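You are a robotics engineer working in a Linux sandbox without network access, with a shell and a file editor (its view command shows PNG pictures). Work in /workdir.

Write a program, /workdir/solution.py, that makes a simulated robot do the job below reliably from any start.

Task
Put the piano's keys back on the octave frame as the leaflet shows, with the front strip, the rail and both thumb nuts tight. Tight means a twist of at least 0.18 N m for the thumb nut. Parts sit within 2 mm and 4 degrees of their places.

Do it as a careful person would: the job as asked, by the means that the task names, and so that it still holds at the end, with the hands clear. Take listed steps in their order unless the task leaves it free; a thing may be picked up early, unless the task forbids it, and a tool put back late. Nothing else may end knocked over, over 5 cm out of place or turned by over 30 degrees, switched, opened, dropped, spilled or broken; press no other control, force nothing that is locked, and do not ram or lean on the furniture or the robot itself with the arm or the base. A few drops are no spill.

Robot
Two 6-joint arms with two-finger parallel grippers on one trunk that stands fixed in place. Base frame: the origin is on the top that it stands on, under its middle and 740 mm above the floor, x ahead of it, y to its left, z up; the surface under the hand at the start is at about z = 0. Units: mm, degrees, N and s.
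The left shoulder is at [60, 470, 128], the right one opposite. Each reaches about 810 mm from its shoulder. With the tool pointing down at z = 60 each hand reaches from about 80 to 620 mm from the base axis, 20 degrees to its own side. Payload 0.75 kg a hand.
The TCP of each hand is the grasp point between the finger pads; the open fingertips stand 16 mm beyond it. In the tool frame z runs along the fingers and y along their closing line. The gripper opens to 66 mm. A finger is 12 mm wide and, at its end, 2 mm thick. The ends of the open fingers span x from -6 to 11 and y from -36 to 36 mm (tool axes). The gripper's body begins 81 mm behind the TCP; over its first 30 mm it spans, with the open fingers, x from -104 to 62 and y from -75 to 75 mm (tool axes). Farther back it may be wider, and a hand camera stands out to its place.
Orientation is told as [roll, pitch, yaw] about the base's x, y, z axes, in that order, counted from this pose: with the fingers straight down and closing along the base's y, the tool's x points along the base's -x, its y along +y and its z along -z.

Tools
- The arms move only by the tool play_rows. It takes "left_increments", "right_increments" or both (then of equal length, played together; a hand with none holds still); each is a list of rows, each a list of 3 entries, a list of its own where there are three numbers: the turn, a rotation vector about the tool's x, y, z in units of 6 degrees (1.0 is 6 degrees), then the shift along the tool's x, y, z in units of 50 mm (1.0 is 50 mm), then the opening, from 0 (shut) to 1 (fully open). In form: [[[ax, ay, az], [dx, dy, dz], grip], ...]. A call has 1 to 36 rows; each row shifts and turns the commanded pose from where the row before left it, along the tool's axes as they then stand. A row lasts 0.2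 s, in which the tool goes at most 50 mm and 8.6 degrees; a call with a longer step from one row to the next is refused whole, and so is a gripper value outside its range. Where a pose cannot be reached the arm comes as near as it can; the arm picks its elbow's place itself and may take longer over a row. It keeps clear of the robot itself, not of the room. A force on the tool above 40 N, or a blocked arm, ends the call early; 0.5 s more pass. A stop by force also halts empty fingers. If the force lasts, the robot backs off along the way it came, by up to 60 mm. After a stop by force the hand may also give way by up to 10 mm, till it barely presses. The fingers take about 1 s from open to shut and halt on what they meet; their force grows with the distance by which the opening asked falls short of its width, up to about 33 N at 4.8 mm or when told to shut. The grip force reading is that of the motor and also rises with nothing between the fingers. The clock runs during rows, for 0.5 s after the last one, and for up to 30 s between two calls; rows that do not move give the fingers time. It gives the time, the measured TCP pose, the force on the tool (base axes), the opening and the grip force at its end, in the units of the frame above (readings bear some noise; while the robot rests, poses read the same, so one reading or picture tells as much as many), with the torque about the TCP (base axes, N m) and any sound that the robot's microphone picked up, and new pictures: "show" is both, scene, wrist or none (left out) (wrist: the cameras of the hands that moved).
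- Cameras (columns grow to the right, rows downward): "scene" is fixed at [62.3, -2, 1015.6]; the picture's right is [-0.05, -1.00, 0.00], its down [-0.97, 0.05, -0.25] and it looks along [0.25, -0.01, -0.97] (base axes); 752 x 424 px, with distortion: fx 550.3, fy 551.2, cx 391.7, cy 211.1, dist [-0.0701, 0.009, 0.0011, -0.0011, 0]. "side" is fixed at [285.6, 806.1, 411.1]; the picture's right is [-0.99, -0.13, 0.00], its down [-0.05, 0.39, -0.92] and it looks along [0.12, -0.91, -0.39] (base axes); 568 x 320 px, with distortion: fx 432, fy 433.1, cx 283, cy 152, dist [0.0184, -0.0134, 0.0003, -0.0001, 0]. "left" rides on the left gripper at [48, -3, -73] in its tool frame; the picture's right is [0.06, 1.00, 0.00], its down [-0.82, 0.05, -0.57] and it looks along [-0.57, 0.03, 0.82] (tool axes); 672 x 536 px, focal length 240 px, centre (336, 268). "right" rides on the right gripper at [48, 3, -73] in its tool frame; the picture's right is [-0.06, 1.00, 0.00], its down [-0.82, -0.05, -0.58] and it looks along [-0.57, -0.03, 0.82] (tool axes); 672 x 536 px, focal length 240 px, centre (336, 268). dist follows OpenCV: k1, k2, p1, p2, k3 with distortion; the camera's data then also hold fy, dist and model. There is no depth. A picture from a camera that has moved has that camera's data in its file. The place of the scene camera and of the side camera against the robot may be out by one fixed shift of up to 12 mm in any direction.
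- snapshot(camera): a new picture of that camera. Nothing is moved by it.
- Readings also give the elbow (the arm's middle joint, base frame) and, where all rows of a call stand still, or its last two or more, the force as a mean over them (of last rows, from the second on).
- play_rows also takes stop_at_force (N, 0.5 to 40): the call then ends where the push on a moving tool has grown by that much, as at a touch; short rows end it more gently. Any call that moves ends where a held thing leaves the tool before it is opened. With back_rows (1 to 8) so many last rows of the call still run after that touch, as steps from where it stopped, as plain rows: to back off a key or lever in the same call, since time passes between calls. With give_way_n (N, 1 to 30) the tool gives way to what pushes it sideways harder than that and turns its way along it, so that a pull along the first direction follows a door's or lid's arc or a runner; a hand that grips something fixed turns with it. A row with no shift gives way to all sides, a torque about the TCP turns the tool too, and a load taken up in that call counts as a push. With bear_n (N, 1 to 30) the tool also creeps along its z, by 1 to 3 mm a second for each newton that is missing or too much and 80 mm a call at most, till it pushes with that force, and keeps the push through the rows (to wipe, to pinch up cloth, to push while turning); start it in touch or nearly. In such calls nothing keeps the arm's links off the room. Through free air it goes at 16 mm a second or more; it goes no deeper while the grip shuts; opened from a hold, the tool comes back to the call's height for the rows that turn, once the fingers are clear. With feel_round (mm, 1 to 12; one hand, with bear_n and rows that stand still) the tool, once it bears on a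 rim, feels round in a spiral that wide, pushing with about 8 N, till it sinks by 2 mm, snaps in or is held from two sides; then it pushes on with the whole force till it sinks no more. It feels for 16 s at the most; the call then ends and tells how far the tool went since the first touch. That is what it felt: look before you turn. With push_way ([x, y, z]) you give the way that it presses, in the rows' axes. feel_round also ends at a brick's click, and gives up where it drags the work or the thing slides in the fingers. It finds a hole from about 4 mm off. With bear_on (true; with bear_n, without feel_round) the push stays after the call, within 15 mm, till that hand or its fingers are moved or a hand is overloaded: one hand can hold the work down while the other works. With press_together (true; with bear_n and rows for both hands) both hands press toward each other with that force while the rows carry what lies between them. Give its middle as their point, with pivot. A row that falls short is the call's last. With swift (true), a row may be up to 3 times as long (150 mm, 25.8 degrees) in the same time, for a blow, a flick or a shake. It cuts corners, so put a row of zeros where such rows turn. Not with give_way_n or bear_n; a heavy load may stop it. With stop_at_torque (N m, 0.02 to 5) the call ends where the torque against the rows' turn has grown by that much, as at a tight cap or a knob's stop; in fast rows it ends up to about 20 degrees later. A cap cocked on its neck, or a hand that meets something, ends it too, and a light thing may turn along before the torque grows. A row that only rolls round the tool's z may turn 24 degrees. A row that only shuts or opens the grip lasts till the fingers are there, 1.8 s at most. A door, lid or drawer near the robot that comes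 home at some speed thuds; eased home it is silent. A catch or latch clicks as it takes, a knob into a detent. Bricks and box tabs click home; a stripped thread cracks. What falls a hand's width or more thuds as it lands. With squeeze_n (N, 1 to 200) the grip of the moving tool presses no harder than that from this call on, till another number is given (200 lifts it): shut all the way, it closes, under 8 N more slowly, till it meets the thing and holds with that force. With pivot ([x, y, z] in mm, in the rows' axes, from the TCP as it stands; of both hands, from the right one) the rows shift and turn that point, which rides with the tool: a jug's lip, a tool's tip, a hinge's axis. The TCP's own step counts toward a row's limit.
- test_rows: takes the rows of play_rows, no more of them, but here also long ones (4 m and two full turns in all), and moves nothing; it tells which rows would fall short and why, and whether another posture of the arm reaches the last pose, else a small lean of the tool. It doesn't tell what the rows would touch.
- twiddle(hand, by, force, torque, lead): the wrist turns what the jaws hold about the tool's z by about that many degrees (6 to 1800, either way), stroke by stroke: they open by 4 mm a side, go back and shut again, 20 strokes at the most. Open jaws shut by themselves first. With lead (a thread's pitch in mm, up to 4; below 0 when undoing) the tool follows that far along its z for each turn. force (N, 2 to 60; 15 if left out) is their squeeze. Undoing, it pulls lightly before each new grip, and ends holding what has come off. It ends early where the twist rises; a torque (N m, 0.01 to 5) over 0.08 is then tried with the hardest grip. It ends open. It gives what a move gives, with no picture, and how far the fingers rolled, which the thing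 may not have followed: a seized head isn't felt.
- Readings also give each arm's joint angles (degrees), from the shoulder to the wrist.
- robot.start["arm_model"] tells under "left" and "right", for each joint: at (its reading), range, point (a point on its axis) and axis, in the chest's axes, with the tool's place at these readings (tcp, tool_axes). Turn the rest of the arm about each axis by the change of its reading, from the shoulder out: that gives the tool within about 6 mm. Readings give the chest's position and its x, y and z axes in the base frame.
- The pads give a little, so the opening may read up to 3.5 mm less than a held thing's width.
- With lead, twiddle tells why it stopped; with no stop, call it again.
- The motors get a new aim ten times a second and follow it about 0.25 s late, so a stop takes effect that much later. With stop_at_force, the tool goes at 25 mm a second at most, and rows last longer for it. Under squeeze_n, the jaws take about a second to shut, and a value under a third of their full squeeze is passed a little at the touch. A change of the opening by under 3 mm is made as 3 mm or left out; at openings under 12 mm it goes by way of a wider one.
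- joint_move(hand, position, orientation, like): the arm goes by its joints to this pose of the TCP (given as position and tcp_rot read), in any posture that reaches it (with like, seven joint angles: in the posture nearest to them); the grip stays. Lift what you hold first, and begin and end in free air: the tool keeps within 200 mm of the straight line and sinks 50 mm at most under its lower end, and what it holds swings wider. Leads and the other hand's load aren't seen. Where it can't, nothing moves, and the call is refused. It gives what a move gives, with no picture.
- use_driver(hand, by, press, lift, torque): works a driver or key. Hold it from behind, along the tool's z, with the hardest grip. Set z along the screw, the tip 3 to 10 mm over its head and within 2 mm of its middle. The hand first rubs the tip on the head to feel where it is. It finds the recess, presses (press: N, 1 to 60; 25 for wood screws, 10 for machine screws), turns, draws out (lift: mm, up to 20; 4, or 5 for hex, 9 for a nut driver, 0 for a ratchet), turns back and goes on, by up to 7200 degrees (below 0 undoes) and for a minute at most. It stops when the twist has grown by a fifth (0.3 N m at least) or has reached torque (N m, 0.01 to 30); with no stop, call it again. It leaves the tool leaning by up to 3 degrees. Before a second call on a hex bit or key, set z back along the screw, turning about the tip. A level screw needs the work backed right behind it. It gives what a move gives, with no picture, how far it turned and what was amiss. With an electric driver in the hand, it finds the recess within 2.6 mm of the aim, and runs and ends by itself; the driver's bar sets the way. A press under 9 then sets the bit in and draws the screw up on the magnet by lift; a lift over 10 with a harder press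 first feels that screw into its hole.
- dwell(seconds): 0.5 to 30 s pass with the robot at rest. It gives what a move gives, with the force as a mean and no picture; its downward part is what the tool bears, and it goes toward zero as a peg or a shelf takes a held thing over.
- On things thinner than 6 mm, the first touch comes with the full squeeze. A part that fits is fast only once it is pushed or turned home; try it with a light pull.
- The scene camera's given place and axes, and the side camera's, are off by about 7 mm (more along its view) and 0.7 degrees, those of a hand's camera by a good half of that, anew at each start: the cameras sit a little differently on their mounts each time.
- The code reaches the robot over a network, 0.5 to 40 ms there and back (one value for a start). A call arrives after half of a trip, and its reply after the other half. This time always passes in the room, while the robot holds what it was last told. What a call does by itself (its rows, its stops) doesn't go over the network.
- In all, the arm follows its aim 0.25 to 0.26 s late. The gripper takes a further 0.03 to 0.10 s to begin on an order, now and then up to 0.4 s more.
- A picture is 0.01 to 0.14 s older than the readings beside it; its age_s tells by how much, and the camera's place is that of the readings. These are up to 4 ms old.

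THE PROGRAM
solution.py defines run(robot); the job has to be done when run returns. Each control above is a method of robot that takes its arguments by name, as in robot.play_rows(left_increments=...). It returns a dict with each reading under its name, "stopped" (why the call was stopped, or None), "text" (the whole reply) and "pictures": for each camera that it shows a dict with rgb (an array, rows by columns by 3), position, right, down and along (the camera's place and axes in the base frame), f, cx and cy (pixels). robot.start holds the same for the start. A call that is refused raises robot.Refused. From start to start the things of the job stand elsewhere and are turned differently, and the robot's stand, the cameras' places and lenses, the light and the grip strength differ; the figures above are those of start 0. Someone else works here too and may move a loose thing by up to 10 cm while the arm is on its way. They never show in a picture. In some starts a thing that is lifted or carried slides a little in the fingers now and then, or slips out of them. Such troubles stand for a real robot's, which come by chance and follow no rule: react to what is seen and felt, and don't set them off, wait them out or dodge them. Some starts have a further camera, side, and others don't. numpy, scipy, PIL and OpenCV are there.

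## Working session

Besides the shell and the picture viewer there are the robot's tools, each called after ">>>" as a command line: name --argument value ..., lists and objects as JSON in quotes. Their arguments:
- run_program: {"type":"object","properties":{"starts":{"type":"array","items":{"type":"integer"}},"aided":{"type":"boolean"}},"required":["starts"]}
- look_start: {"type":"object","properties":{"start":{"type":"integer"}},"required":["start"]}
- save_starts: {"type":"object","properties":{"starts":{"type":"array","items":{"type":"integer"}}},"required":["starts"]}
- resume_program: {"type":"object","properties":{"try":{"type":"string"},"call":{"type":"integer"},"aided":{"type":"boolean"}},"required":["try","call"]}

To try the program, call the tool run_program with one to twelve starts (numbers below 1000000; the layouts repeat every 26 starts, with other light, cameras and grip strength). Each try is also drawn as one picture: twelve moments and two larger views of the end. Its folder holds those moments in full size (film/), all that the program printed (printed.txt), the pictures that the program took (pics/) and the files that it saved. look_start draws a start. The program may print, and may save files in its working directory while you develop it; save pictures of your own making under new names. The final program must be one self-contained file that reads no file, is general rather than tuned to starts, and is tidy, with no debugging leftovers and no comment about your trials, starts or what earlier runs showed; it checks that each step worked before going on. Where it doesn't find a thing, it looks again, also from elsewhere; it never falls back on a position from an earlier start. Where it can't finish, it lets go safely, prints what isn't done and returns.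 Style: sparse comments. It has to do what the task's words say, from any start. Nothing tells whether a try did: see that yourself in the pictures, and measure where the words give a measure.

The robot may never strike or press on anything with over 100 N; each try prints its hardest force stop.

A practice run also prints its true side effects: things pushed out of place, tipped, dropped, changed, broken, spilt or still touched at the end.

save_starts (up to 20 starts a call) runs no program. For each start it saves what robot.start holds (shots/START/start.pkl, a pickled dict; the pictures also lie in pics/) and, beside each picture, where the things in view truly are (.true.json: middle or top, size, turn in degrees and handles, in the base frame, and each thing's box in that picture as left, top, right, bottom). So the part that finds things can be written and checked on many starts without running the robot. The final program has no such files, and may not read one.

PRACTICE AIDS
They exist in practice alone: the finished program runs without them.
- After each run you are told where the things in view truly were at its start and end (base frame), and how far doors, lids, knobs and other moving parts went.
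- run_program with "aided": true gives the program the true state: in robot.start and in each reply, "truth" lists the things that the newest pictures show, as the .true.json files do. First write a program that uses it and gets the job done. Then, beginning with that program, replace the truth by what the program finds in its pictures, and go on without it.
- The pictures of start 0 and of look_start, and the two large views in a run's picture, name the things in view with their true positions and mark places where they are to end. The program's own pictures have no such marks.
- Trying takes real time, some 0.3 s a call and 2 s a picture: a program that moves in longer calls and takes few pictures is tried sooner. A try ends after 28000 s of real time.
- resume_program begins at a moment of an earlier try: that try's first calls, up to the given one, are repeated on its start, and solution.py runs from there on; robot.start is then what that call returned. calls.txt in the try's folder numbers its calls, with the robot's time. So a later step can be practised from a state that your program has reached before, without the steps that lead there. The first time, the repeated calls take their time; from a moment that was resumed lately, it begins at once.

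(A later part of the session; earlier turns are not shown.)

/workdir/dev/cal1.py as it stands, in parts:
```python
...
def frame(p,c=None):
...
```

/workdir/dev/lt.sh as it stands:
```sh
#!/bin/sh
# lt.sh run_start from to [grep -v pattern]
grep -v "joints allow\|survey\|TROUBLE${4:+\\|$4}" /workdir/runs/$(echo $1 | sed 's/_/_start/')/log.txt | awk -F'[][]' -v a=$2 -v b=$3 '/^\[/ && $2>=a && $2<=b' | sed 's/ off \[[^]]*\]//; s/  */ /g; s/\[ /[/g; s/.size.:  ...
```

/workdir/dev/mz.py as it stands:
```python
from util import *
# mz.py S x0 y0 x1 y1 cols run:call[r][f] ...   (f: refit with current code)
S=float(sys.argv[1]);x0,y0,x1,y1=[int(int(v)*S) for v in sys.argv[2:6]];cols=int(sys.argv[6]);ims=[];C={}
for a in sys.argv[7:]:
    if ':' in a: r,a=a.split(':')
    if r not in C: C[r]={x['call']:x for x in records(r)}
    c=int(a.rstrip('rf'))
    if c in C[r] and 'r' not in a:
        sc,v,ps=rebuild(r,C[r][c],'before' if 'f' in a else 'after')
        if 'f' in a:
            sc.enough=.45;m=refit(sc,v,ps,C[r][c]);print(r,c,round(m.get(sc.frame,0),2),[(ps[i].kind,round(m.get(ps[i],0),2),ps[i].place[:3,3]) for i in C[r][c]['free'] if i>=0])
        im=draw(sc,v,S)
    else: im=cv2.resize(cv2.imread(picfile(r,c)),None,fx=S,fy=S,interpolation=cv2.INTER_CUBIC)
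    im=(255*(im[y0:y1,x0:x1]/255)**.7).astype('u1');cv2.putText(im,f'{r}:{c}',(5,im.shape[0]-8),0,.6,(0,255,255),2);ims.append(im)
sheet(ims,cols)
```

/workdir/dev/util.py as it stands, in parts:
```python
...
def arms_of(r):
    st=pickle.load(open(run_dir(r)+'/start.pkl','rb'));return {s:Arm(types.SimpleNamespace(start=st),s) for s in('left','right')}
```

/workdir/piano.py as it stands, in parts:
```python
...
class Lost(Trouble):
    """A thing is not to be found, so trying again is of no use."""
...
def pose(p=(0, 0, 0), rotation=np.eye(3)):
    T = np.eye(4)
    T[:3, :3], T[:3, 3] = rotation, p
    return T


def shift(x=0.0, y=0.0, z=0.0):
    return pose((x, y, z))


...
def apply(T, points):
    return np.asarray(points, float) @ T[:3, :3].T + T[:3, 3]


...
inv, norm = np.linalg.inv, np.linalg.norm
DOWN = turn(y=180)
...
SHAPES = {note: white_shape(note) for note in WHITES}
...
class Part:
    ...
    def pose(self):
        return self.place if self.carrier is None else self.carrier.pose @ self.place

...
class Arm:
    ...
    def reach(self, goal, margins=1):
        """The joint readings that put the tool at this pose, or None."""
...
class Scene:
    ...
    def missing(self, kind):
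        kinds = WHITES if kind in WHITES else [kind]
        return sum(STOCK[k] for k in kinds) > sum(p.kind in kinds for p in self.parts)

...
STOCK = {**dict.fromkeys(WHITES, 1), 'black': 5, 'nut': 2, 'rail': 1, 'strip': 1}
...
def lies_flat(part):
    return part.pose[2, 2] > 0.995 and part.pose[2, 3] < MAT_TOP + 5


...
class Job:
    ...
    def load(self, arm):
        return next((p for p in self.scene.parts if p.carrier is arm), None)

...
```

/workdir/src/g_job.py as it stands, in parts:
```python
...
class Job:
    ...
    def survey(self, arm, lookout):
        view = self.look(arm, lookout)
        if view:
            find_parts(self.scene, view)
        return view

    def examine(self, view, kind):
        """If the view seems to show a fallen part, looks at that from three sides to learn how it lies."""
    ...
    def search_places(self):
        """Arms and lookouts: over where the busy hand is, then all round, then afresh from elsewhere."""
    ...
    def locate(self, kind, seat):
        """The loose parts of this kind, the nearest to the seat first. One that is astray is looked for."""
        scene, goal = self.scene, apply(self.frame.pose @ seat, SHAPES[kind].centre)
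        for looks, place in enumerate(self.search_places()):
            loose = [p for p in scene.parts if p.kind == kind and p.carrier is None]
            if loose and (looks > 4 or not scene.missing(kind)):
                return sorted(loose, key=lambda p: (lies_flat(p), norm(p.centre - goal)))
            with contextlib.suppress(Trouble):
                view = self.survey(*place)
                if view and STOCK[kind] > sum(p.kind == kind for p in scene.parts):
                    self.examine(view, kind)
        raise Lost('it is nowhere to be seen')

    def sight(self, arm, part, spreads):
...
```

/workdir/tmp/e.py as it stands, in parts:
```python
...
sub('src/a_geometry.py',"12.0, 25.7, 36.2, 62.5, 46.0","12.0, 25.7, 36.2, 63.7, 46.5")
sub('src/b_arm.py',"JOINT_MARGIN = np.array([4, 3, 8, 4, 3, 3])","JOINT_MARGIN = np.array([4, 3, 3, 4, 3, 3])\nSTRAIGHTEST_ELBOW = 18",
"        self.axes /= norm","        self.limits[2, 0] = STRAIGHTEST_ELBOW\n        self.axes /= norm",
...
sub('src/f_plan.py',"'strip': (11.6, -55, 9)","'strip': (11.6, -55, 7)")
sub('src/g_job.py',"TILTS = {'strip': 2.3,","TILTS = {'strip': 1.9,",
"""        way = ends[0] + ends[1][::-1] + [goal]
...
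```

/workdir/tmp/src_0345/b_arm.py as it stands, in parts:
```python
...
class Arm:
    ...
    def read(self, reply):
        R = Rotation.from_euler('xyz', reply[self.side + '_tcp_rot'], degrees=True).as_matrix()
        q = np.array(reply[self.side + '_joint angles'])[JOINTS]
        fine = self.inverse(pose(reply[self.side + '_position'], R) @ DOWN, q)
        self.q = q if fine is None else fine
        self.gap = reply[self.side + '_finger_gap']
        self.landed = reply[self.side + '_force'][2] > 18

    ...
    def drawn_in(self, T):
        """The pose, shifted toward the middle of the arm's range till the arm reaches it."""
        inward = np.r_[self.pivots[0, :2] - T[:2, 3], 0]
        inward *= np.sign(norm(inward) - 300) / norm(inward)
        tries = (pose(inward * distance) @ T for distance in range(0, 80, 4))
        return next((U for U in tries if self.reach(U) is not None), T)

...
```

```bash
cd /workdir && export OMP_NUM_THREADS=1; for s in 603 607 611; do tail -c 600 runs/038_start$s/printed.txt; done; sh dev/lt.sh 038_603 855 935 | cut -c1-110; python - <<'P'
import pickle
for s in (603,607,611):
    f=open(f'/workdir/runs/038_start{s}/truth.pkl','rb');last=None
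    while 1:
        try: c,t=pickle.load(f)
        except Exception: break
        for x in t:
            if x['name'] in('key rail',) and (x['centre'],x['yaw'])!=last and c>780: print(s,c,x);last=(x['centre'],x['yaw'])
P
```

```text
|C pL<28:D6>sp<33:it is not where it was>sp<37:it is not where it was>ssssssp<58:the left arm s hand): the force on>sEUpOds.|D pL<141:D7>sssssEUpOds.|E .|F pL<276:D4>s.|G pL<328:D3>s.|A pL<383:D7>sEUpOds.|B pdpL<478:D6>s.|b pd<517:D7>spd.|b pL<572:D6>s.|b pL<611:D5>sEUpOdspLLc|b .|b pL<753:D3>s.|strip pL<817:D5>s.|rail pL<861:D10>sssssssssssssEssssssssssssssssp<957:it is not where it was>sssssssssssssEssssssssssssssssssssssss<1072:it is nowhere to be seen>STOP calls 1073 t 2966 real 5097
|C pL<28:D3>s.|D pL<70:D15>sE.|E pL<124:D3>s.|F pLLc|G .|A pdpL<270:D3>sEUpOds.|B pd<352:D9>sEUpOds.|b pdpL<451:D7>sE.|b pL<497:D3>s.|b pL<552:D4>s.|b .|b pL<626:D16>sEUp<642:the fingers missed it>sEUpOdsUpOds.|strip pL<751:D3>s.|rail pL<791:D10>ssssssssEpL<835:the held part is not as expected>d<836:the right arm ht hand): the held t>sssssssssssssssEp<895:it is not where it was>sssssssssssssssE. calls 977 t 2372 real 4443
|C pL<28:D11>s.|D pdp<80:it is not where it was>p<82:it is not where it was>pL<91:D3>s.|E .|F pL<160:D4>s.|G pL<202:D7>sEUpO<231:the right arm t hand): the held th>dsUp<247:it is not where it was>sEUp<258:the left arm c]>Up<265:the fingers missed it>sEssssUpOdssssss.|A ssssspL<389:D14>sEssss.|B ssssssEpL<472:D6>s.|b pd<518:D3>spd.|b pd<573:D12>sssssEpdsssssE.|b ssssEsEpL<688:D7>sEssssEpLLc calls 765 t 2040 real 3550
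[856] fit r fr 0.80 rail 0.87 [461.4 -68.3 41.6]
[858] fit r fr 0.79 rail 0.82 [458.2 -70.8 33.2]
[859] lower right rail (0, 0) t=1552
[861] DROP 10 [356.1 -67.3 126]
[864] fit r fr 0.81 [331.4 -73.7 252.3]
[864] FALLEN rail 1 -> rail [381.4 -0.4 66] r 38 p 1 y -93 16s
[864] m0.88 sh0.85 ex0.63 n1682 rail [381.4 -0.4 66] r 38 p 1 y -93
[864] m0.88 sh0.85 ex0.63 n1680 rail [381.8 -0.5 65.4] r -39 p -2 y 87
[864] m0.85 sh0.84 ex0.62 n1719 rail [381.2 -0.4 66.8] r 40 p 1 y -93
[867] fit l fr 0.77 [370.9 114.3 251.2]
[867] FALLEN rail 1 -> rail [378.6 -0.2 62.4] r 3 p -2 y 87 21s
[867] m0.77 sh0.88 ex0.66 n3553 rail [378.6 -0.2 62.4] r 3 p -2 y 87
[867] m0.80 sh0.88 ex0.64 n3530 rail [380.9 -0.3 67.1] r 39 p 3 y -92
[867] m0.78 sh0.88 ex0.64 n3529 rail [381 -0.3 67] r -39 p -3 y 87
[870] fit r fr 0.80 [367.7 -110.7 248.8]
[870] FALLEN rail 1 -> rail [377.6 -6.8 77.1] r -33 p 1 y 87 17s
[870] m0.79 sh0.88 ex0.63 n3142 rail [377.6 -6.8 77.1] r -33 p 1 y 87
[870] m0.77 sh0.90 ex0.68 n2939 rail [380.5 -6.7 65] r 50 p 2 y -93
[870] m0.74 sh0.86 ex0.64 n3135 rail [376.2 -6.9 68.9] r -5 p -0 y -94
[873] fit l fr 0.84 [196.6 79.3 235.3]
[873] FALLEN rail 1 -> None 13s
[873] m0.76 sh0.81 ex0.70 n638 rail [374.9 -21 75.5] r 45 p 1 y -92
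[873] m0.70 sh0.86 ex0.73 n648 rail [390.2 -7.4 62.5] r -41 p -0 y 88
[873] m0.73 sh0.81 ex0.69 n641 rail [374.3 -21 75.8] r -45 p -1 y 88
[876] fit r fr 0.83 [193.3 -78 239.8]
[876] FALLEN rail 1 -> None 18s
[876] m0.71 sh0.86 ex0.72 n610 rail [378.4 11.2 74.8] r -44 p 1 y 85
[876] m0.72 sh0.88 ex0.75 n564 rail [378.6 15.1 73.8] r 43 p -2 y -95
[876] m0.66 sh0.88 ex0.75 n558 rail [387 14.7 63.2] r 42 p -0 y -92
[879] fit l fr 0.47 [277.6 380.3 229.3]
[882] fit r fr 0.85 [279.9 -383.5 230.9]
[882] FALLEN rail 1 -> None 13s
[882] m0.21 sh0.12 ex-0.64 n1072 rail [366.8 -179.6 63.9] r -89 p 1 y -2
[882] m0.24 sh0.12 ex-0.65 n1153 rail [367 -180.2 63.2] r 105 p -1 y 178
[882] m0.14 sh0.11 ex-0.65 n2385 rail [302.5 -177.8 65.5] r 92 p -1 y 178
[885] fit l fr 0.82 [281.7 127 293.1]
[885] FALLEN rail 1 -> None 16s
[885] m0.72 sh0.80 ex0.47 n597 rail [378.3 6 75.7] r 45 p -2 y -94
[885] m0.61 sh0.87 ex0.56 n502 rail [382.6 6 60.8] r -32 p -0 y -95
[885] m0.68 sh0.85 ex0.49 n512 rail [383 11.5 61.2] r 27 p 1 y 86
[888] fit r fr 0.89 [278.7 -126.8 295.2]
[888] FALLEN rail 1 -> None 16s
[888] m0.44 sh0.70 ex-0.00 n763 rail [327.1 -7.5 51.4] r 4 p -1 y -94
[888] m0.50 sh0.70 ex-0.03 n153 rail [399.4 -17.2 31.1] r 3 p -1 y -97
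[888] m0.50 sh0.70 ex-0.01 n765 rail [326.8 -7.4 51.2] r 0 p 1 y 86
[891] fit l fr 0.79 [217.5 268.1 245.1]
[891] FALLEN rail 1 -> None 19s
[891] m0.04 sh0.48 ex0.13 n2092 rail [116.4 439.5 36.2] r -90 p 0 y -89
[891] m0.04 sh0.46 ex0.12 n1939 rail [115.3 439.5 35.9] r 94 p -0 y 91
[891] m0.03 sh0.48 ex0.13 n2186 rail [117.9 437.2 43.9] r 90 p 2 y 91
[894] fit r fr 0.89 [214.4 -269.7 248.7]
[894] FALLEN rail 1 -> None 21s
[894] m0.21 sh0.79 ex0.59 n2806 rail [105.2 -465.7 70.4] r 33 p 1 y 81
[894] m0.18 sh0.74 ex0.47 n2764 rail [105.5 -463 19.8] r -3 p -3 y 87
[894] m0.15 sh0.72 ex0.42 n3449 rail [112.6 -447.7 71.9] r 44 p -2 y 89
[897] fit l fr 0.81 [365.7 261.9 272.7]
[897] FALLEN rail 1 -> None 13s
[897] m0.82 sh0.79 ex0.45 n2018 rail [380.8 44.1 70.9] r -29 p 0 y -93
[897] m0.83 sh0.74 ex0.38 n2125 rail [382.6 42.5 69.9] r 48 p 1 y -93
[897] m0.81 sh0.74 ex0.38 n2120 rail [382.6 42.4 69.9] r -49 p -0 y 87
[900] fit r fr 0.85 [359.1 -260.3 277.3]
[900] FALLEN rail 1 -> rail [374.9 -70.2 70] r 64 p 2 y -92 14s
[900] m0.67 sh0.85 ex0.61 n1905 rail [378.4 -42.3 61.1] r 32 p 1 y 87
[900] m0.66 sh0.83 ex0.59 n1932 rail [378.5 -42.3 59] r -27 p -2 y -93
[900] m0.64 sh0.80 ex0.55 n2065 rail [378.6 -41.6 60.3] r 39 p -0 y -93
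[902] fit r fr 0.90 [383.4 -50.3 214.8]
[904] fit r fr 0.90 [376.3 -135.9 205.3]
[906] fit r fr 0.90 [374.1 -70.2 213.2]
[906] FALLEN rail 3 -> rail [379.1 0.1 67.9] r 15 p -0 y -93 22s
[906] m0.87 sh0.93 ex0.71 n7632 rail [379.1 0.1 67.9] r 15 p -0 y -93
[906] m0.86 sh0.92 ex0.70 n7804 rail [379.5 0.1 68.3] r -20 p 0 y 87
[906] m0.86 sh0.92 ex0.70 n7785 rail [379.4 0 68.2] r 18 p -0 y -93
[909] fit l fr 0.56 [336.6 144.6 209.2]
[909] FALLEN rail 1 -> None 21s
[909] m0.80 sh0.84 ex0.63 n3050 rail [385.2 12.2 63.7] r -50 p 0 y 86
[909] m0.80 sh0.84 ex0.63 n3062 rail [382 13.6 69.2] r -41 p 0 y 87
[909] m0.78 sh0.84 ex0.64 n3042 rail [385.2 11.8 63.6] r 50 p -0 y -93
[912] fit r fr 0.62 [335.2 -146.9 217.2]
[912] FALLEN rail 1 -> rail [382.9 -11.5 63.9] r -50 p -1 y 87 15s
[912] m0.69 sh0.90 ex0.71 n2493 rail [382.9 -11.5 63.9] r -50 p -1 y 87
[912] m0.68 sh0.90 ex0.71 n2499 rail [382.5 -11.6 64.6] r 48 p 1 y -93
[912] m0.62 sh0.89 ex0.69 n2643 rail [376.8 -15.7 74.2] r 71 p 1 y -93
[915] fit l fr 0.87 [158.7 113.6 195.4]
[915] FALLEN rail 1 -> None 14s
[915] m0.36 sh0.68 ex0.09 n879 rail [353.9 94.5 61.2] r -32 p 2 y 177
[915] m0.47 sh0.26 ex0.12 n462 rail [352.7 -37.2 66.6] r -97 p -1 y -91
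[915] m0.46 sh0.25 ex0.12 n460 rail [352.9 -37.2 66.8] r 97 p 1 y 89
[918] fit r fr 0.85 [160.7 -114.7 204.3]
[918] FALLEN rail 1 -> None 14s
[918] m0.66 sh0.47 ex0.23 n601 rail [354.9 -1.9 67.4] r -96 p 0 y -92
[918] m0.63 sh0.46 ex0.23 n600 rail [354.9 -1.9 67.1] r 97 p -0 y 88
[918] m0.80 sh0.30 ex0.03 n508 rail [351.8 -2 62.7] r 63 p 1 y -93
[921] fit l fr 0.59 [244.8 414 196.2]
[921] FALLEN rail 1 -> None 12s
[921] m0.11 sh0.35 ex-0.44 n619 rail [337.7 391.7 14] r -89 p 0 y 176
[921] m0.11 sh0.35 ex-0.43 n621 rail [337.7 391.7 14] r 89 p -0 y -4
[921] m0.11 sh0.35 ex-0.45 n649 rail [340.4 392.3 25.8] r 88 p 0 y -4
[924] fit r fr 0.59 [244.8 -419.6 196.3]
[924] FALLEN rail 1 -> None 18s
[924] m0.25 sh0.48 ex0.01 n3456 rail [145.8 -452.3 6.9] r 8 p 1 y 88
[924] m0.03 sh0.45 ex-0.01 n2417 rail [145.4 -448.4 13.9] r -93 p -0 y -91
[924] m0.05 sh0.46 ex-0.04 n2960 rail [149.6 -447.9 13.4] r 80 p 0 y 90
[927] fit l fr 0.94 [245.8 164.5 258.8]
[927] FALLEN rail 1 -> None 15s
[927] m0.08 sh0.68 ex0.01 n415 rail [308.3 12.4 45] r -88 p -4 y 103
[927] m0.08 sh0.67 ex0.01 n416 rail [308.2 12.6 44.9] r 88 p 4 y -77
[927] m0.00 sh0.39 ex0.06 n49 rail [298.3 -50.7 36.4] r 91 p 0 y 0
[930] fit r fr 0.92 [241.5 -161.9 263.1]
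[930] FALLEN rail 1 -> None 14s
[930] m0.42 sh0.71 ex-0.01 n903 rail [291.3 -99 38.9] r -79 p 1 y -175
[930] m0.51 sh0.71 ex-0.02 n918 rail [291.5 -98.5 38.7] r 78 p -1 y 5
[930] m0.30 sh0.59 ex-0.09 n846 rail [293.3 -36.6 50.8] r 1 p 0 y -105
[933] fit l fr 0.86 [179.9 305.6 218.2]
[933] FALLEN rail 1 -> None 13s
[933] m0.19 sh0.49 ex0.07 n2240 rail [150.4 440.9 6] r 4 p 0 y 45
[933] m0.18 sh0.49 ex0.07 n2242 rail [150.3 440.6 6.2] r -4 p -0 y -135
[933] m0.19 sh0.48 ex0.06 n2397 rail [152.7 441.7 14.4] r 42 p 1 y 46
603 781 {'name': 'key rail', 'centre': [467.0, -13.0, 19.0], 'size': [232.0, 28.0, 14.0], 'yaw': -94.0, 'tilt': 0, 'foot_top_z': [12.0, 26.0]}
603 860 {'name': 'key rail', 'centre': [384.0, -2.0, 69.0], 'size': [232.0, 28.0, 14.0], 'yaw': -94.0, 'tilt': 159, 'foot_top_z': [57.0, 80.0]}
607 781 {'name': 'key rail', 'centre': [468.0, -25.0, 19.0], 'size': [232.0, 28.0, 14.0], 'yaw': -93.0, 'tilt': 0, 'foot_top_z': [12.0, 26.0]}
607 789 {'name': 'key rail', 'centre': [469.0, -25.0, 19.0], 'size': [232.0, 28.0, 14.0], 'yaw': -93.0, 'tilt': 0, 'foot_top_z': [12.0, 26.0]}
607 790 {'name': 'key rail', 'centre': [368.0, -20.0, 77.0], 'size': [232.0, 28.0, 14.0], 'yaw': -92.0, 'tilt': 8, 'foot_top_z': [56.0, 99.0]}
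607 831 {'name': 'key rail', 'centre': [367.0, -20.0, 77.0], 'size': [232.0, 28.0, 14.0], 'yaw': -92.0, 'tilt': 7, 'foot_top_z': [56.0, 98.0]}
607 832 {'name': 'key rail', 'centre': [366.0, -22.0, 87.0], 'size': [232.0, 28.0, 14.0], 'yaw': -93.0, 'tilt': 12, 'foot_top_z': [57.0, 117.0]}
607 834 {'name': 'key rail', 'centre': [366.0, -22.0, 85.0], 'size': [232.0, 28.0, 14.0], 'yaw': -92.0, 'tilt': 10, 'foot_top_z': [58.0, 111.0]}
607 836 {'name': 'key rail', 'centre': [328.0, -2.0, 75.0], 'size': [232.0, 28.0, 14.0], 'yaw': -113.0, 'tilt': 0, 'foot_top_z': [68.0, 82.0]}
607 954 {'name': 'key rail', 'centre': [329.0, -2.0, 75.0], 'size': [232.0, 28.0, 14.0], 'yaw': -112.0, 'tilt': 0, 'foot_top_z': [68.0, 82.0]}
607 955 {'name': 'key rail', 'centre': [373.0, -16.0, 116.0], 'size': [232.0, 28.0, 14.0], 'yaw': -89.0, 'tilt': 0, 'foot_top_z': [108.0, 123.0]}
607 957 {'name': 'key rail', 'centre': [372.0, -6.0, 101.0], 'size': [232.0, 28.0, 14.0], 'yaw': -89.0, 'tilt': 2, 'foot_top_z': [90.0, 112.0]}
607 959 {'name': 'key rail', 'centre': [371.0, -8.0, 102.0], 'size': [232.0, 28.0, 14.0], 'yaw': -89.0, 'tilt': 2, 'foot_top_z': [91.0, 113.0]}
607 961 {'name': 'key rail', 'centre': [371.0, -10.0, 99.0], 'size': [232.0, 28.0, 14.0], 'yaw': -89.0, 'tilt': 2, 'foot_top_z': [89.0, 109.0]}
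607 963 {'name': 'key rail', 'centre': [371.0, -10.0, 96.0], 'size': [232.0, 28.0, 14.0], 'yaw': -88.0, 'tilt': 2, 'foot_top_z': [85.0, 106.0]}
607 965 {'name': 'key rail', 'centre': [371.0, -10.0, 94.0], 'size': [232.0, 28.0, 14.0], 'yaw': -88.0, 'tilt': 1, 'foot_top_z': [84.0, 103.0]}
607 967 {'name': 'key rail', 'centre': [371.0, -11.0, 89.0], 'size': [232.0, 28.0, 14.0], 'yaw': -89.0, 'tilt': 1, 'foot_top_z': [80.0, 99.0]}
607 969 {'name': 'key rail', 'centre': [372.0, -11.0, 85.0], 'size': [232.0, 28.0, 14.0], 'yaw': -89.0, 'tilt': 1, 'foot_top_z': [76.0, 94.0]}
607 971 {'name': 'key rail', 'centre': [372.0, -11.0, 82.0], 'size': [232.0, 28.0, 14.0], 'yaw': -89.0, 'tilt': 1, 'foot_top_z': [72.0, 91.0]}
607 973 {'name': 'key rail', 'centre': [372.0, -11.0, 71.0], 'size': [232.0, 28.0, 14.0], 'yaw': -89.0, 'tilt': 1, 'foot_top_z': [62.0, 81.0]}
607 974 {'name': 'key rail', 'centre': [372.0, -11.0, 64.0], 'size': [232.0, 28.0, 14.0], 'yaw': -89.0, 'tilt': 0, 'foot_top_z': [57.0, 71.0]}
```

```bash
cd /workdir && export OMP_NUM_THREADS=1; sh dev/lt.sh 038_603 935 960 | grep -v "^\[[0-9]*\] m0" | cut -c1-110;  sh dev/lt.sh 038_607 789 960 | grep -v "^\[[0-9]*\] m0\|fit . fr [0-9.]* \[" | cut -c1-110; python dev/mz.py 1 0 0 672 400 2 038_603:864 038_603:906 038_607:794 038_607:839
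```

```text
[936] fit r fr 0.85 [177.8 -306.8 217.9]
[936] FALLEN rail 1 -> None 14s
[939] fit l fr 0.00 [326.7 295.7 241.9]
[942] fit r fr 0.58 [326 -297.9 243.3]
[942] FALLEN rail 1 -> None 14s
[945] fit l fr 0.55 [409.3 78.6 208.5]
[945] FALLEN rail 1 -> None 17s
[948] fit r fr 0.60 [403.9 -72.2 211.5]
[948] FALLEN rail 1 -> rail [379.3 -1.3 67] r 18 p 1 y -93 15s
[951] fit l fr 0.89 [234.5 45 198.2]
[951] FALLEN rail 1 -> None 14s
[954] fit r fr 0.86 [231.4 -43 201.9]
[954] pick left rail t=2144
[957] fit l fr 0.00 rail 0.00 [447.1 52.2 82.6]
[957] fit l fr 0.00 rail 0.00 [447.1 52.2 82.6]
[959] fit l fr 0.56 [418.3 61.6 245.2]
[789] lower right rail (0, 0) t=1424
[791] DROP 10 [360.4 -85.6 121.6]
[794] FALLEN rail 1 -> rail [365 -20.8 75.5] r -6 p -6 y -92 14s
[797] FALLEN rail 1 -> rail [370.9 -1 61.3] r -42 p -2 y 91 17s
[800] FALLEN rail 1 -> rail [364.4 -20.6 77.6] r 7 p 7 y 88 15s
[803] FALLEN rail 1 -> None 16s
[806] FALLEN rail 1 -> None 18s
[812] FALLEN rail 1 -> None 19s
[815] FALLEN rail 1 -> rail [379.4 -54.4 50] r 7 p -0 y -89 14s
[822] FALLEN rail 3 -> rail [364 -20.2 78] r 10 p 7 y 88 22s
[822] pick right rail t=1596
[824] fit r fr 0.91 rail 0.94 [362.2 -76.7 150.7]
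[826] fit r fr 0.84 rail 0.89 [363.2 -76.1 117.9]
[828] fit r fr 0.92 rail 0.86 [364.2 -75.6 105.5]
[830] fit r fr 0.92 rail 0.76 [363 -77.4 98.7]
[831] lower right rail (0, 0) t=1632
[833] fit r fr 0.91 rail 0.29 hand [-66.2 -0 3.8] [-0.1 -0 0] [361.5 -78.1 114.7]
[833] fit r fr 0.94 rail 0.62 hand [-63.3 -0.5 4.1] [0 7 -0.4] [361.6 -77.9 114.6]
[835] fit r fr 0.93 rail 0.21 hand [-63.3 -0.5 4.1] [0 7 -0.4] [362.1 -80.7 111.2]
[835] fit r fr 0.93 rail 0.41 hand [-63.3 -0.5 4.1] [0 7 -0.4] [362.2 -80.7 111.1]
[835] put_down right rail t=1638
[836] !! stopped in row 7 (right hand): the held thing left the tool; the commanded pose is now the measured o
[839] FALLEN rail 1 -> None 22s
[845] FALLEN rail 1 -> None 15s
[848] FALLEN rail 1 -> None 21s
[851] FALLEN rail 1 -> None 23s
[854] FALLEN rail 1 -> None 14s
[857] FALLEN rail 1 -> None 14s
[860] FALLEN rail 1 -> rail [324.8 -3.9 75.4] r 43 p -3 y -117 14s
[863] FALLEN rail 1 -> rail [323.6 -9.1 67.2] r -6 p -1 y 65 14s
[866] FALLEN rail 1 -> None 21s
[869] FALLEN rail 1 -> None 16s
[875] FALLEN rail 1 -> None 13s
[878] FALLEN rail 1 -> None 15s
[881] FALLEN rail 1 -> rail [346.1 36.4 51.9] r 3 p 0 y -115 15s
[888] FALLEN rail 3 -> rail [321 -9.4 74.6] r -3 p -0 y -115 23s
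[888] pick right rail t=1947
[891] fit r fr 0.91 rail 0.60 [293.6 -56.1 140.8]
[893] fit r fr 0.92 rail 0.52 [295.1 -58.6 110.9]
[895] fit r fr 0.89 rail 0.47 [296 -61.9 87]
[895] fit r fr 0.00 rail 0.00 [296 -61.9 87]
[897] FALLEN rail 1 -> None 15s
[900] FALLEN rail 1 -> rail [509.5 34.7 59.1] r 44 p 1 y 84 13s
[903] FALLEN rail 1 -> None 16s
[906] FALLEN rail 1 -> None 13s
[909] FALLEN rail 1 -> None 15s
[912] FALLEN rail 1 -> None 13s
[918] FALLEN rail 1 -> rail [325.5 -2 75.4] r -40 p 3 y 63 14s
[921] FALLEN rail 1 -> rail [323.2 -8.3 68.4] r -2 p -2 y 65 14s
[924] FALLEN rail 1 -> None 14s
[927] FALLEN rail 1 -> None 14s
[933] FALLEN rail 1 -> None 14s
[936] FALLEN rail 1 -> None 19s
[939] FALLEN rail 1 -> rail [342.5 33.5 69] r 43 p 1 y -115 20s
[946] FALLEN rail 3 -> rail [321.1 -8.7 75] r 3 p 0 y 65 24s
[946] pick right rail t=2294
[949] fit r fr 0.93 rail 0.59 [292.8 -59.1 137.8]
[951] fit r fr 0.92 rail 0.56 [295.4 -57.1 112.4]
[953] fit r fr 0.88 rail 0.47 [298.4 -61.1 88.2]
[954] lower right rail (0, 0) t=2336
[956] fit r fr 0.92 rail 0.70 hand [-62.2 0.1 4.2] [-0.1 1.5 -0.2] [365.9 -80.3 126.4]
[956] fit r fr 0.92 rail 0.74 hand [-62.2 0 4.1] [-0.4 1.5 -0.3] [366 -80.4 126.4]
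[958] fit r fr 0.90 rail 0.85 hand [-62.2 0.1 4.1] [-0.1 1.5 -0.3] [365 -71.3 109.8]
[960] fit r fr 0.91 rail 0.81 hand [-62.2 0.1 4.1] [-0.2 1.6 -0.3] [364 -73.5 111.4]
```

View /workdir/tmp/a.jpg

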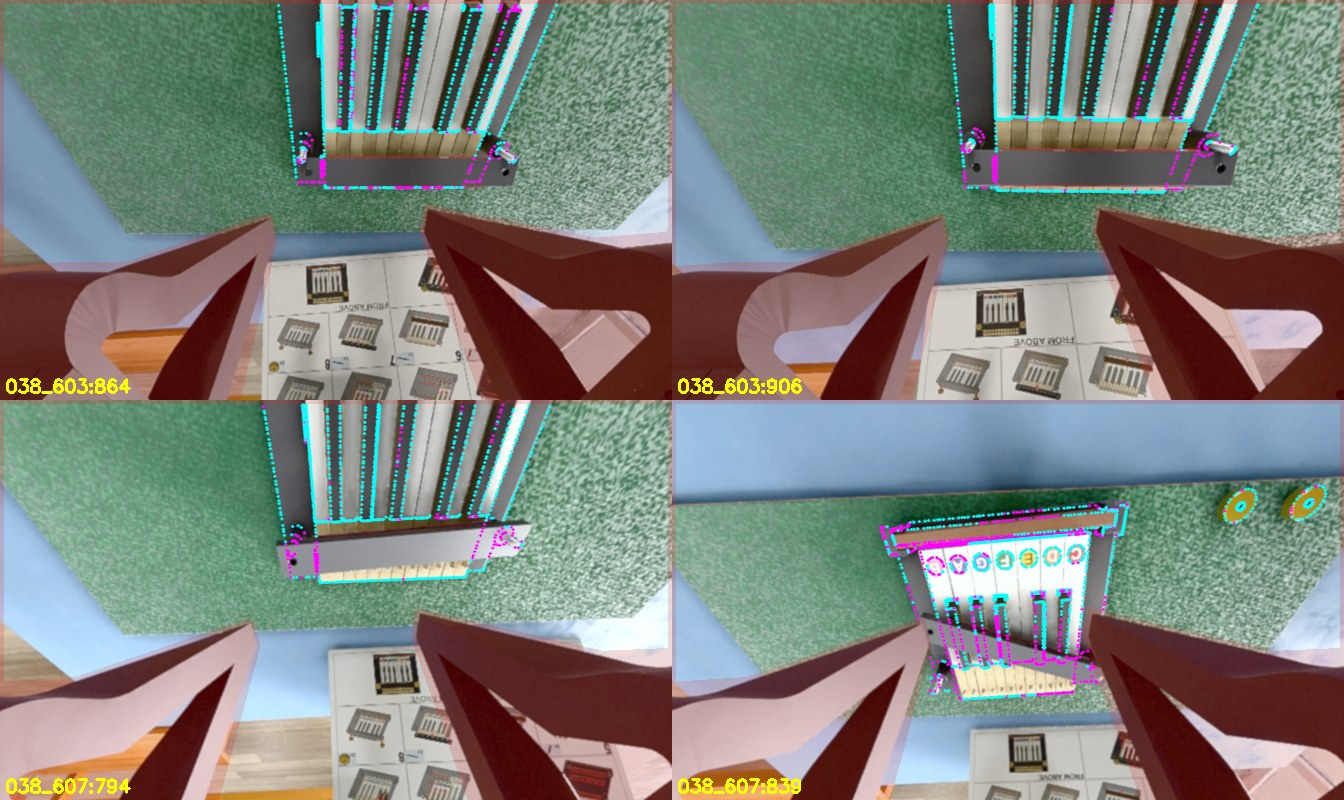

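```bash
cd /workdir && export OMP_NUM_THREADS=1; cat > dev/t23.py <<'P'
from util import *
A=arms_of('038_603')
for x,y,h in((381,-.4,216),(365,-20,216),(324,-4,216),(460,10,216),(470,280,216),(200,0,200),(150,0,200),(300,400,200)):
    a=A['right' if y<0 else 'left'];out=[]
    for ahead,aside in (45,-65),(5,65),(0,0):
        T=shift(np.clip(x+ahead,170,480),a.sign*(abs(y)+aside),h)@DOWN
        inward=np.r_[a.pivots[0,:2]-T[:2,3],0];inward*=np.sign(norm(inward)-300)/norm(inward)
        out.append(next((d for d in range(0,300,4) if a.reach(pose(inward*d)@T) is not None),None))
    print(x,y,out)
P
python dev/t23.py; python dev/mz.py 3 240 110 600 210 1 038_603:906 038_603:902 038_603:904; ls runs/038_start603/film
```

```text
381 -0.4 [120, 0, 40]
365 -20 [96, 0, 16]
324 -4 [84, 0, 8]
460 10 [144, 36, 80]
470 280 [0, 0, 0]
200 0 [28, 0, 0]
150 0 [16, 0, 0]
300 400 [0, 0, 0]
00_0s.png
01_60s.png
02_150s.png
03_285s.png
04_456s.png
05_696s.png
06_984s.png
07_1287s.png
08_1585s.png
09_1966s.png
10_2439s.png
11_2966s.png
```

View /workdir/tmp/a.jpg

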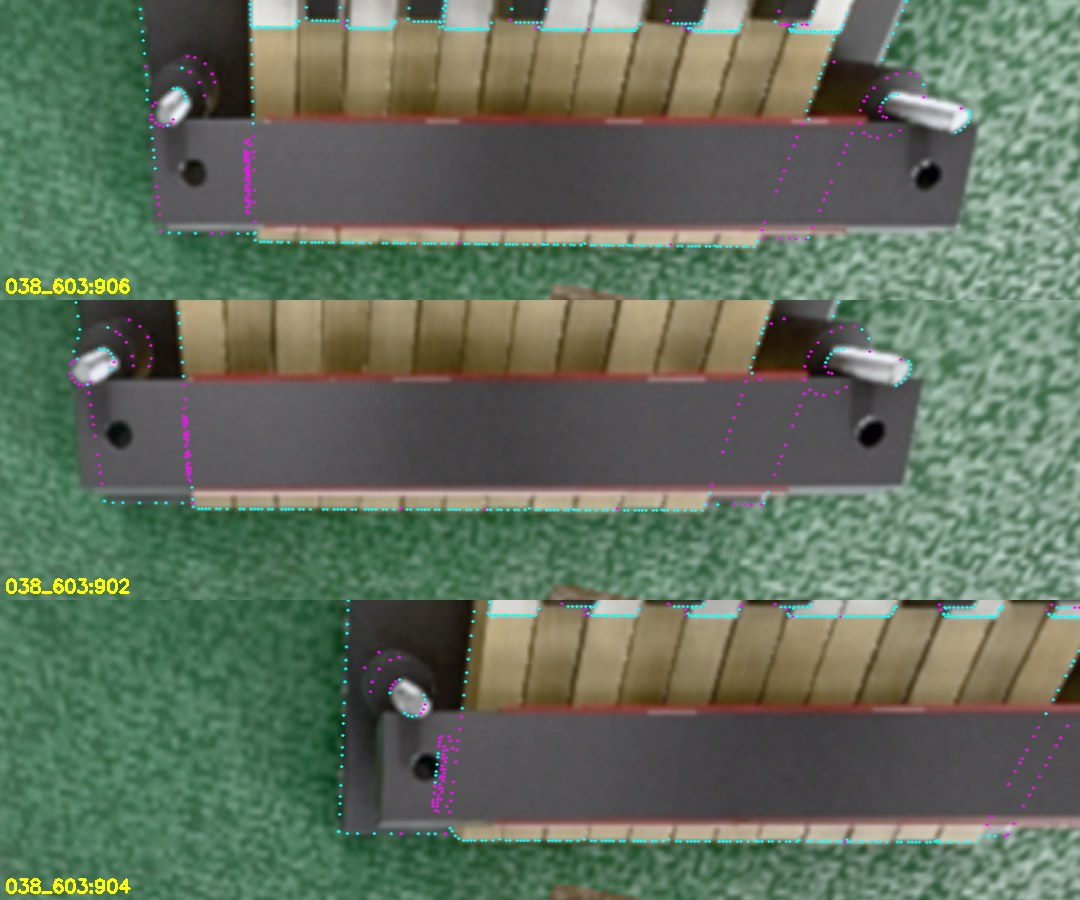

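```bash
cd /workdir && export OMP_NUM_THREADS=1; python - <<'P'
f='src/b_arm.py';s=open(f).read()
s=s.replace("for distance in range(0, 80, 4))","for distance in range(0, 160, 4))")
open(f,'w').write(s)
f='src/g_job.py';s=open(f).read()
s=s.replace('''        scene, goal = self.scene, apply(self.frame.pose @ seat, SHAPES[kind].centre)
        for looks, place in enumerate(self.search_places()):
            loose = [p for p in scene.parts if p.kind == kind and p.carrier is None]
            if loose and (looks > 4 or not scene.missing(kind)):
                return sorted(loose, key=lambda p: (lies_flat(p), norm(p.centre - goal)))
            with contextlib.suppress(Trouble):
                view = self.survey(*place)
                if view and STOCK[kind] > sum(p.kind == kind for p in scene.parts):
                    self.examine(view, kind)
        raise Lost('it is nowhere to be seen')
''','''        scene, places = self.scene, self.search_places()
        for looks in itertools.count():
            loose = [p for p in scene.parts if p.kind == kind and p.carrier is None]
            if loose and (looks > 4 or not scene.missing(kind)):
                goal = apply(self.frame.pose @ seat, SHAPES[kind].centre)
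                return sorted(loose, key=lambda p: (lies_flat(p), norm(p.centre - goal)))
            place = next(places, None)
            if place is None:
                raise Lost('it is nowhere to be seen')
            with contextlib.suppress(Trouble):
                view = self.survey(*place)
                if view and STOCK[kind] > sum(p.kind == kind for p in scene.parts):
                    self.examine(view, kind)
''')
open(f,'w').write(s)
P
./build.sh; sh dev/lt.sh 038_605 796 900 | grep -v "fit . fr [0-9.]* \[" | cut -c1-110; python - <<'P'
import pickle
for s,c0 in ((605,790),(611,680)):
    f=open(f'/workdir/runs/038_start{s}/truth.pkl','rb');last=set()
    while 1:
        try: c,t=pickle.load(f)
        except Exception: break
        for x in t:
            k=str([round(v/3) for v in x['centre']])
            if 'black' in x['name'] and k not in last and c>c0: print(s,c,x['centre'],x['yaw'],x['tilt'],x['foot_top_z']);last.add(k)
P
python dev/mz.py 1 0 0 672 400 2 038_605:807 038_605:809 038_605:811 038_605:813
```

```text
[796] lower right black (0, 0) t=1712
[798] DROP 13 [302.9 -42.2 127.8]
[801] FALLEN black 1 -> black [311.4 -67.7 61.8] r -53 p -5 y 8 18s
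[801] m0.84 sh0.88 ex0.48 n1078 black [311.4 -67.7 61.8] r -53 p -5 y 8
[801] m0.85 sh0.89 ex0.50 n912 black [312 -70.5 46] r -56 p -3 y 8
[801] m0.86 sh0.93 ex0.76 n518 black [314.1 -78.3 48] r -172 p 2 y -172
[807] FALLEN black 3 -> black [309.5 -68.5 57] r -55 p -14 y 10 24s
[807] m0.88 sh0.85 ex0.50 n6135 black [309.5 -68.5 57] r -55 p -14 y 10
[807] m0.87 sh0.85 ex0.50 n6133 black [309.6 -68.5 56.9] r -56 p -14 y 10
[807] m0.87 sh0.85 ex0.50 n6133 black [309.5 -68.5 56.9] r -55 p -14 y 10
[807] turn_upright black t=1747
[807] pick right black t=1747
[809] fit r fr 0.87 black 0.84 [311.7 -68.8 123.5]
[811] fit r fr 0.86 black 0.83 [314.5 -65.6 96.6]
[813] fit r fr 0.84 black 0.51 [314.1 -67.3 72.8]
[813] fit r fr 0.00 black 0.32 [314.1 -67.3 72.8]
[815] FALLEN black 1 -> black [310.9 -68.1 61.8] r -53 p -6 y 9 19s
[815] m0.82 sh0.86 ex0.46 n1220 black [310.9 -68.1 61.8] r -53 p -6 y 9
[815] m0.73 sh0.87 ex0.46 n1232 black [310.5 -67.9 70.2] r -47 p -0 y 9
[815] m0.81 sh0.90 ex0.50 n974 black [311 -70.8 37.2] r -59 p -2 y 9
[821] FALLEN black 3 -> black [309.6 -68.6 56.8] r -56 p -13 y 10 22s
[821] m0.86 sh0.87 ex0.52 n6164 black [309.6 -68.6 56.8] r -56 p -13 y 10
[821] m0.86 sh0.86 ex0.52 n6146 black [309.5 -68.6 57.1] r -55 p -13 y 10
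[821] m0.86 sh0.86 ex0.52 n6143 black [309.5 -68.6 57.2] r -55 p -13 y 10
[821] turn_upright black t=1808
[821] pick right black t=1808
[823] fit r fr 0.89 black 0.84 [315.3 -68.2 125.2]
[825] fit r fr 0.87 black 0.83 [313.8 -67.5 96.7]
[827] fit r fr 0.85 black 0.49 [313.4 -67.6 72.4]
[827] fit r fr 0.00 black 0.35 [313.4 -67.6 72.4]
[829] FALLEN black 1 -> black [311.1 -68 62.1] r -53 p -5 y 9 23s
[829] m0.79 sh0.86 ex0.46 n1215 black [311.1 -68 62.1] r -53 p -5 y 9
[829] m0.83 sh0.91 ex0.52 n1013 black [311.9 -69.6 46.5] r -56 p -2 y 9
[829] m0.71 sh0.86 ex0.46 n1231 black [310.2 -67.9 70] r -47 p -0 y 9
[835] FALLEN black 3 -> black [309.6 -68.6 56.9] r -55 p -14 y 10 34s
[835] m0.86 sh0.87 ex0.51 n6220 black [309.6 -68.6 56.9] r -55 p -14 y 10
[835] m0.86 sh0.87 ex0.51 n6227 black [309.6 -68.6 57] r -55 p -13 y 10
[835] m0.86 sh0.87 ex0.51 n6228 black [309.6 -68.5 56.9] r -56 p -14 y 10
[835] turn_upright black t=1872
[835] pick right black t=1872
[837] fit r fr 0.89 black 0.83 [311.8 -67.5 124.4]
[839] fit r fr 0.86 black 0.83 [313.6 -67.9 95.3]
[841] fit r fr 0.82 black 0.51 [313.8 -68.4 72.5]
[841] fit r fr 0.00 black 0.29 [313.8 -68.4 72.5]
[843] FALLEN black 1 -> black [310.8 -68.2 61.7] r -54 p -6 y 9 17s
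[843] m0.80 sh0.87 ex0.46 n1232 black [310.8 -68.2 61.7] r -54 p -6 y 9
[843] m0.82 sh0.92 ex0.52 n1023 black [312 -69.6 46.9] r -56 p -2 y 9
[843] m0.71 sh0.87 ex0.46 n1247 black [310.2 -68 70.5] r -47 p -0 y 9
[849] FALLEN black 3 -> black [309.6 -68.6 57] r -56 p -13 y 10 23s
[849] m0.86 sh0.85 ex0.49 n6209 black [309.6 -68.6 57] r -56 p -13 y 10
[849] m0.86 sh0.85 ex0.50 n6217 black [309.6 -68.5 57] r -56 p -14 y 10
[849] m0.86 sh0.85 ex0.50 n6207 black [309.6 -68.6 57] r -56 p -13 y 10
[849] turn_upright black t=1938
[849] pick right black t=1938
[851] fit r fr 0.88 black 0.83 [312.7 -68.9 126]
[853] fit r fr 0.87 black 0.84 [312.8 -69.3 94.9]
[855] fit r fr 0.82 black 0.48 [315 -68.1 71.5]
[855] fit r fr 0.00 black 0.29 [315 -68.1 71.5]
[857] FALLEN black 1 -> black [311.2 -68.3 60.9] r -53 p -5 y 9 24s
[857] m0.86 sh0.87 ex0.47 n1221 black [311.2 -68.3 60.9] r -53 p -5 y 9
[857] m0.79 sh0.87 ex0.48 n1034 black [318.6 -68.3 50.3] r -56 p -4 y 9
[857] m0.80 sh0.89 ex0.49 n959 black [312.4 -70.7 37.5] r -59 p -1 y 9
[863] FALLEN black 3 -> black [309.4 -68.6 57.1] r -55 p -14 y 10 22s
[863] m0.87 sh0.87 ex0.53 n6037 black [309.4 -68.6 57.1] r -55 p -14 y 10
[863] m0.87 sh0.87 ex0.52 n6037 black [309.4 -68.6 57.2] r -55 p -14 y 10
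[863] m0.87 sh0.87 ex0.53 n6035 black [309.4 -68.7 57.1] r -55 p -14 y 10
[863] turn_upright black t=2001
[863] pick right black t=2001
[865] fit r fr 0.89 black 0.83 [311.6 -69 127.5]
[867] fit r fr 0.86 black 0.84 [315.1 -68.1 95]
[869] fit r fr 0.85 black 0.59 [313.8 -67.1 73.2]
[873] FALLEN black 1 -> black [310.2 -3.8 68.9] r 13 p 2 y -3 17s
[873] m0.37 sh0.85 ex0.49 n662 black [310.2 -3.8 68.9] r 13 p 2 y -3
[873] m0.27 sh0.84 ex0.48 n513 black [315.7 -6.9 57.5] r 1 p 2 y -3
[873] m0.59 sh0.75 ex0.14 n684 black [319.5 59.1 58.4] r -8 p 1 y 1
[879] FALLEN black 3 -> black [312.3 -69.3 47.8] r -1 p -5 y -1 22s
[879] m0.93 sh0.73 ex0.32 n2951 black [312.3 -69.3 47.8] r -1 p -5 y -1
[879] m0.93 sh0.73 ex0.32 n2953 black [312.3 -69.4 47.8] r -1 p -5 y -1
[879] m0.89 sh0.73 ex0.33 n2968 black [312.3 -68.3 47.8] r 5 p -5 y -2
[879] pick right black t=2067
[881] fit r fr 0.89 black 0.98 [291.5 -69.4 125.5]
[881] make_room black t=2100
[883] fit r fr 0.88 black 0.98 [294 -71.4 94.1]
[885] fit r fr 0.85 black 0.97 [294.3 -67.8 72.2]
[886] lower right black (0, 0) t=2109
[888] fit r fr 0.90 black 0.98 hand [-80.3 0.1 25.3] [-0.9 1.9 0] [298.2 -39.3 125.3]
[890] fit r fr 0.86 black 0.99 hand [-80.3 0.1 25.3] [-1 2 0] [297.8 -38.4 114]
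[890] black [36 36.5 36.5] [-0.8 1.3 -0.8 1.1] [0 0 0] 0 
[892] fit r fr 0.83 black 0.99 hand [-80.4 0.1 25.3] [-1.1 2 -0] [297.6 -38.8 107.8]
[892] black [29.7 30.3 30.3] [-0.9 1 -0.9 0.6] [0.4 -0.3 0] 0 
[894] fit r fr 0.81 black 0.98 hand [-80.4 0.1 25.3] [-1.2 2 -0] [297.4 -39.5 106.1]
[894] black [28 28.7 28.6] [-1.1 0.2 -1.1 -0.1] [1 -0.1 1.6] 0 
[896] fit r fr 0.81 black 0.94 hand [-80.3 0.1 25.3] [-1.3 2 -0] [298.9 -40.6 105.7]
[896] black [28.3 27.9 28] [0.8 -1.3 0.8 -1] [0.2 0.9 2] 0 
[898] fit r fr 0.81 black 0.99 hand [-80.3 0.1 25.3] [-1.4 1.9 -0] [298.8 -40.5 105.5]
[898] black [28.1 27.6 27.7] [0.6 -1.1 0.6 -0.9] [-0.1 1.4 2.2] 0 
[900] fit r fr 0.82 black 0.99 hand [-80.4 0.1 25.3] [-1.4 1.7 -0] [298.6 -40.5 105.3]
[900] black [28.2 27.3 27.4] [0.5 -1.1 0.5 -0.8] [-0.3 2 2.3] 0 
605 791 [328.0, 82.0, 52.0] -94.0 0 [36.0, 68.0]
605 791 [321.0, -15.0, 52.0] -93.0 0 [36.0, 68.0]
605 791 [288.0, -320.0, 28.0] -93.0 0 [12.0, 44.0]
605 791 [325.0, 53.0, 52.0] -93.0 0 [36.0, 68.0]
605 791 [323.0, 12.0, 52.0] -93.0 0 [36.0, 68.0]
605 797 [314.0, -69.0, 58.0] -98.0 55 [26.0, 89.0]
605 870 [316.0, -71.0, 59.0] -88.0 13 [26.0, 91.0]
605 871 [317.0, -69.0, 48.0] -91.0 5 [26.0, 70.0]
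605 887 [319.0, -41.0, 99.0] -93.0 2 [81.0, 117.0]
605 889 [319.0, -40.0, 88.0] -93.0 1 [72.0, 105.0]
605 891 [319.0, -41.0, 82.0] -93.0 1 [65.0, 99.0]
605 895 [320.0, -43.0, 80.0] -94.0 1 [64.0, 96.0]
605 904 [320.0, -40.0, 79.0] -94.0 1 [63.0, 96.0]
605 905 [319.0, -42.0, 79.0] -94.0 1 [63.0, 95.0]
605 909 [320.0, -41.0, 75.0] -93.0 1 [58.0, 91.0]
605 911 [320.0, -41.0, 71.0] -93.0 1 [54.0, 87.0]
605 912 [320.0, -41.0, 70.0] -93.0 1 [54.0, 87.0]
605 913 [320.0, -42.0, 67.0] -93.0 1 [51.0, 84.0]
605 915 [320.0, -41.0, 60.0] -93.0 1 [44.0, 77.0]
605 917 [320.0, -41.0, 56.0] -93.0 1 [40.0, 73.0]
605 919 [320.0, -41.0, 52.0] -93.0 1 [36.0, 69.0]
611 681 [301.0, 83.0, 52.0] -95.0 0 [36.0, 68.0]
611 681 [255.0, -276.0, 28.0] -96.0 0 [12.0, 44.0]
611 681 [251.0, -318.0, 28.0] -96.0 0 [12.0, 44.0]
611 681 [222.0, -73.0, 62.0] 14.0 31 [12.0, 113.0]
611 681 [297.0, 56.0, 52.0] -96.0 0 [36.0, 68.0]
611 687 [264.0, -191.0, 28.0] -96.0 0 [12.0, 44.0]
611 723 [293.0, 13.0, 99.0] -96.0 2 [83.0, 116.0]
611 725 [293.0, 16.0, 79.0] -96.0 1 [63.0, 95.0]
611 729 [293.0, 15.0, 76.0] -96.0 1 [59.0, 92.0]
611 731 [294.0, 15.0, 72.0] -96.0 1 [56.0, 88.0]
611 743 [294.0, 16.0, 106.0] -96.0 1 [89.0, 122.0]
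611 745 [293.0, 15.0, 86.0] -95.0 1 [70.0, 103.0]
611 747 [293.0, 15.0, 83.0] -95.0 1 [66.0, 100.0]
611 749 [294.0, 14.0, 81.0] -95.0 1 [63.0, 98.0]
611 755 [293.0, 14.0, 69.0] -95.0 1 [52.0, 86.0]
611 757 [293.0, 14.0, 61.0] -95.0 1 [44.0, 79.0]
611 759 [293.0, 14.0, 56.0] -95.0 1 [39.0, 74.0]
611 761 [293.0, 14.0, 53.0] -95.0 1 [36.0, 71.0]
611 762 [294.0, 14.0, 52.0] -95.0 0 [36.0, 68.0]
```

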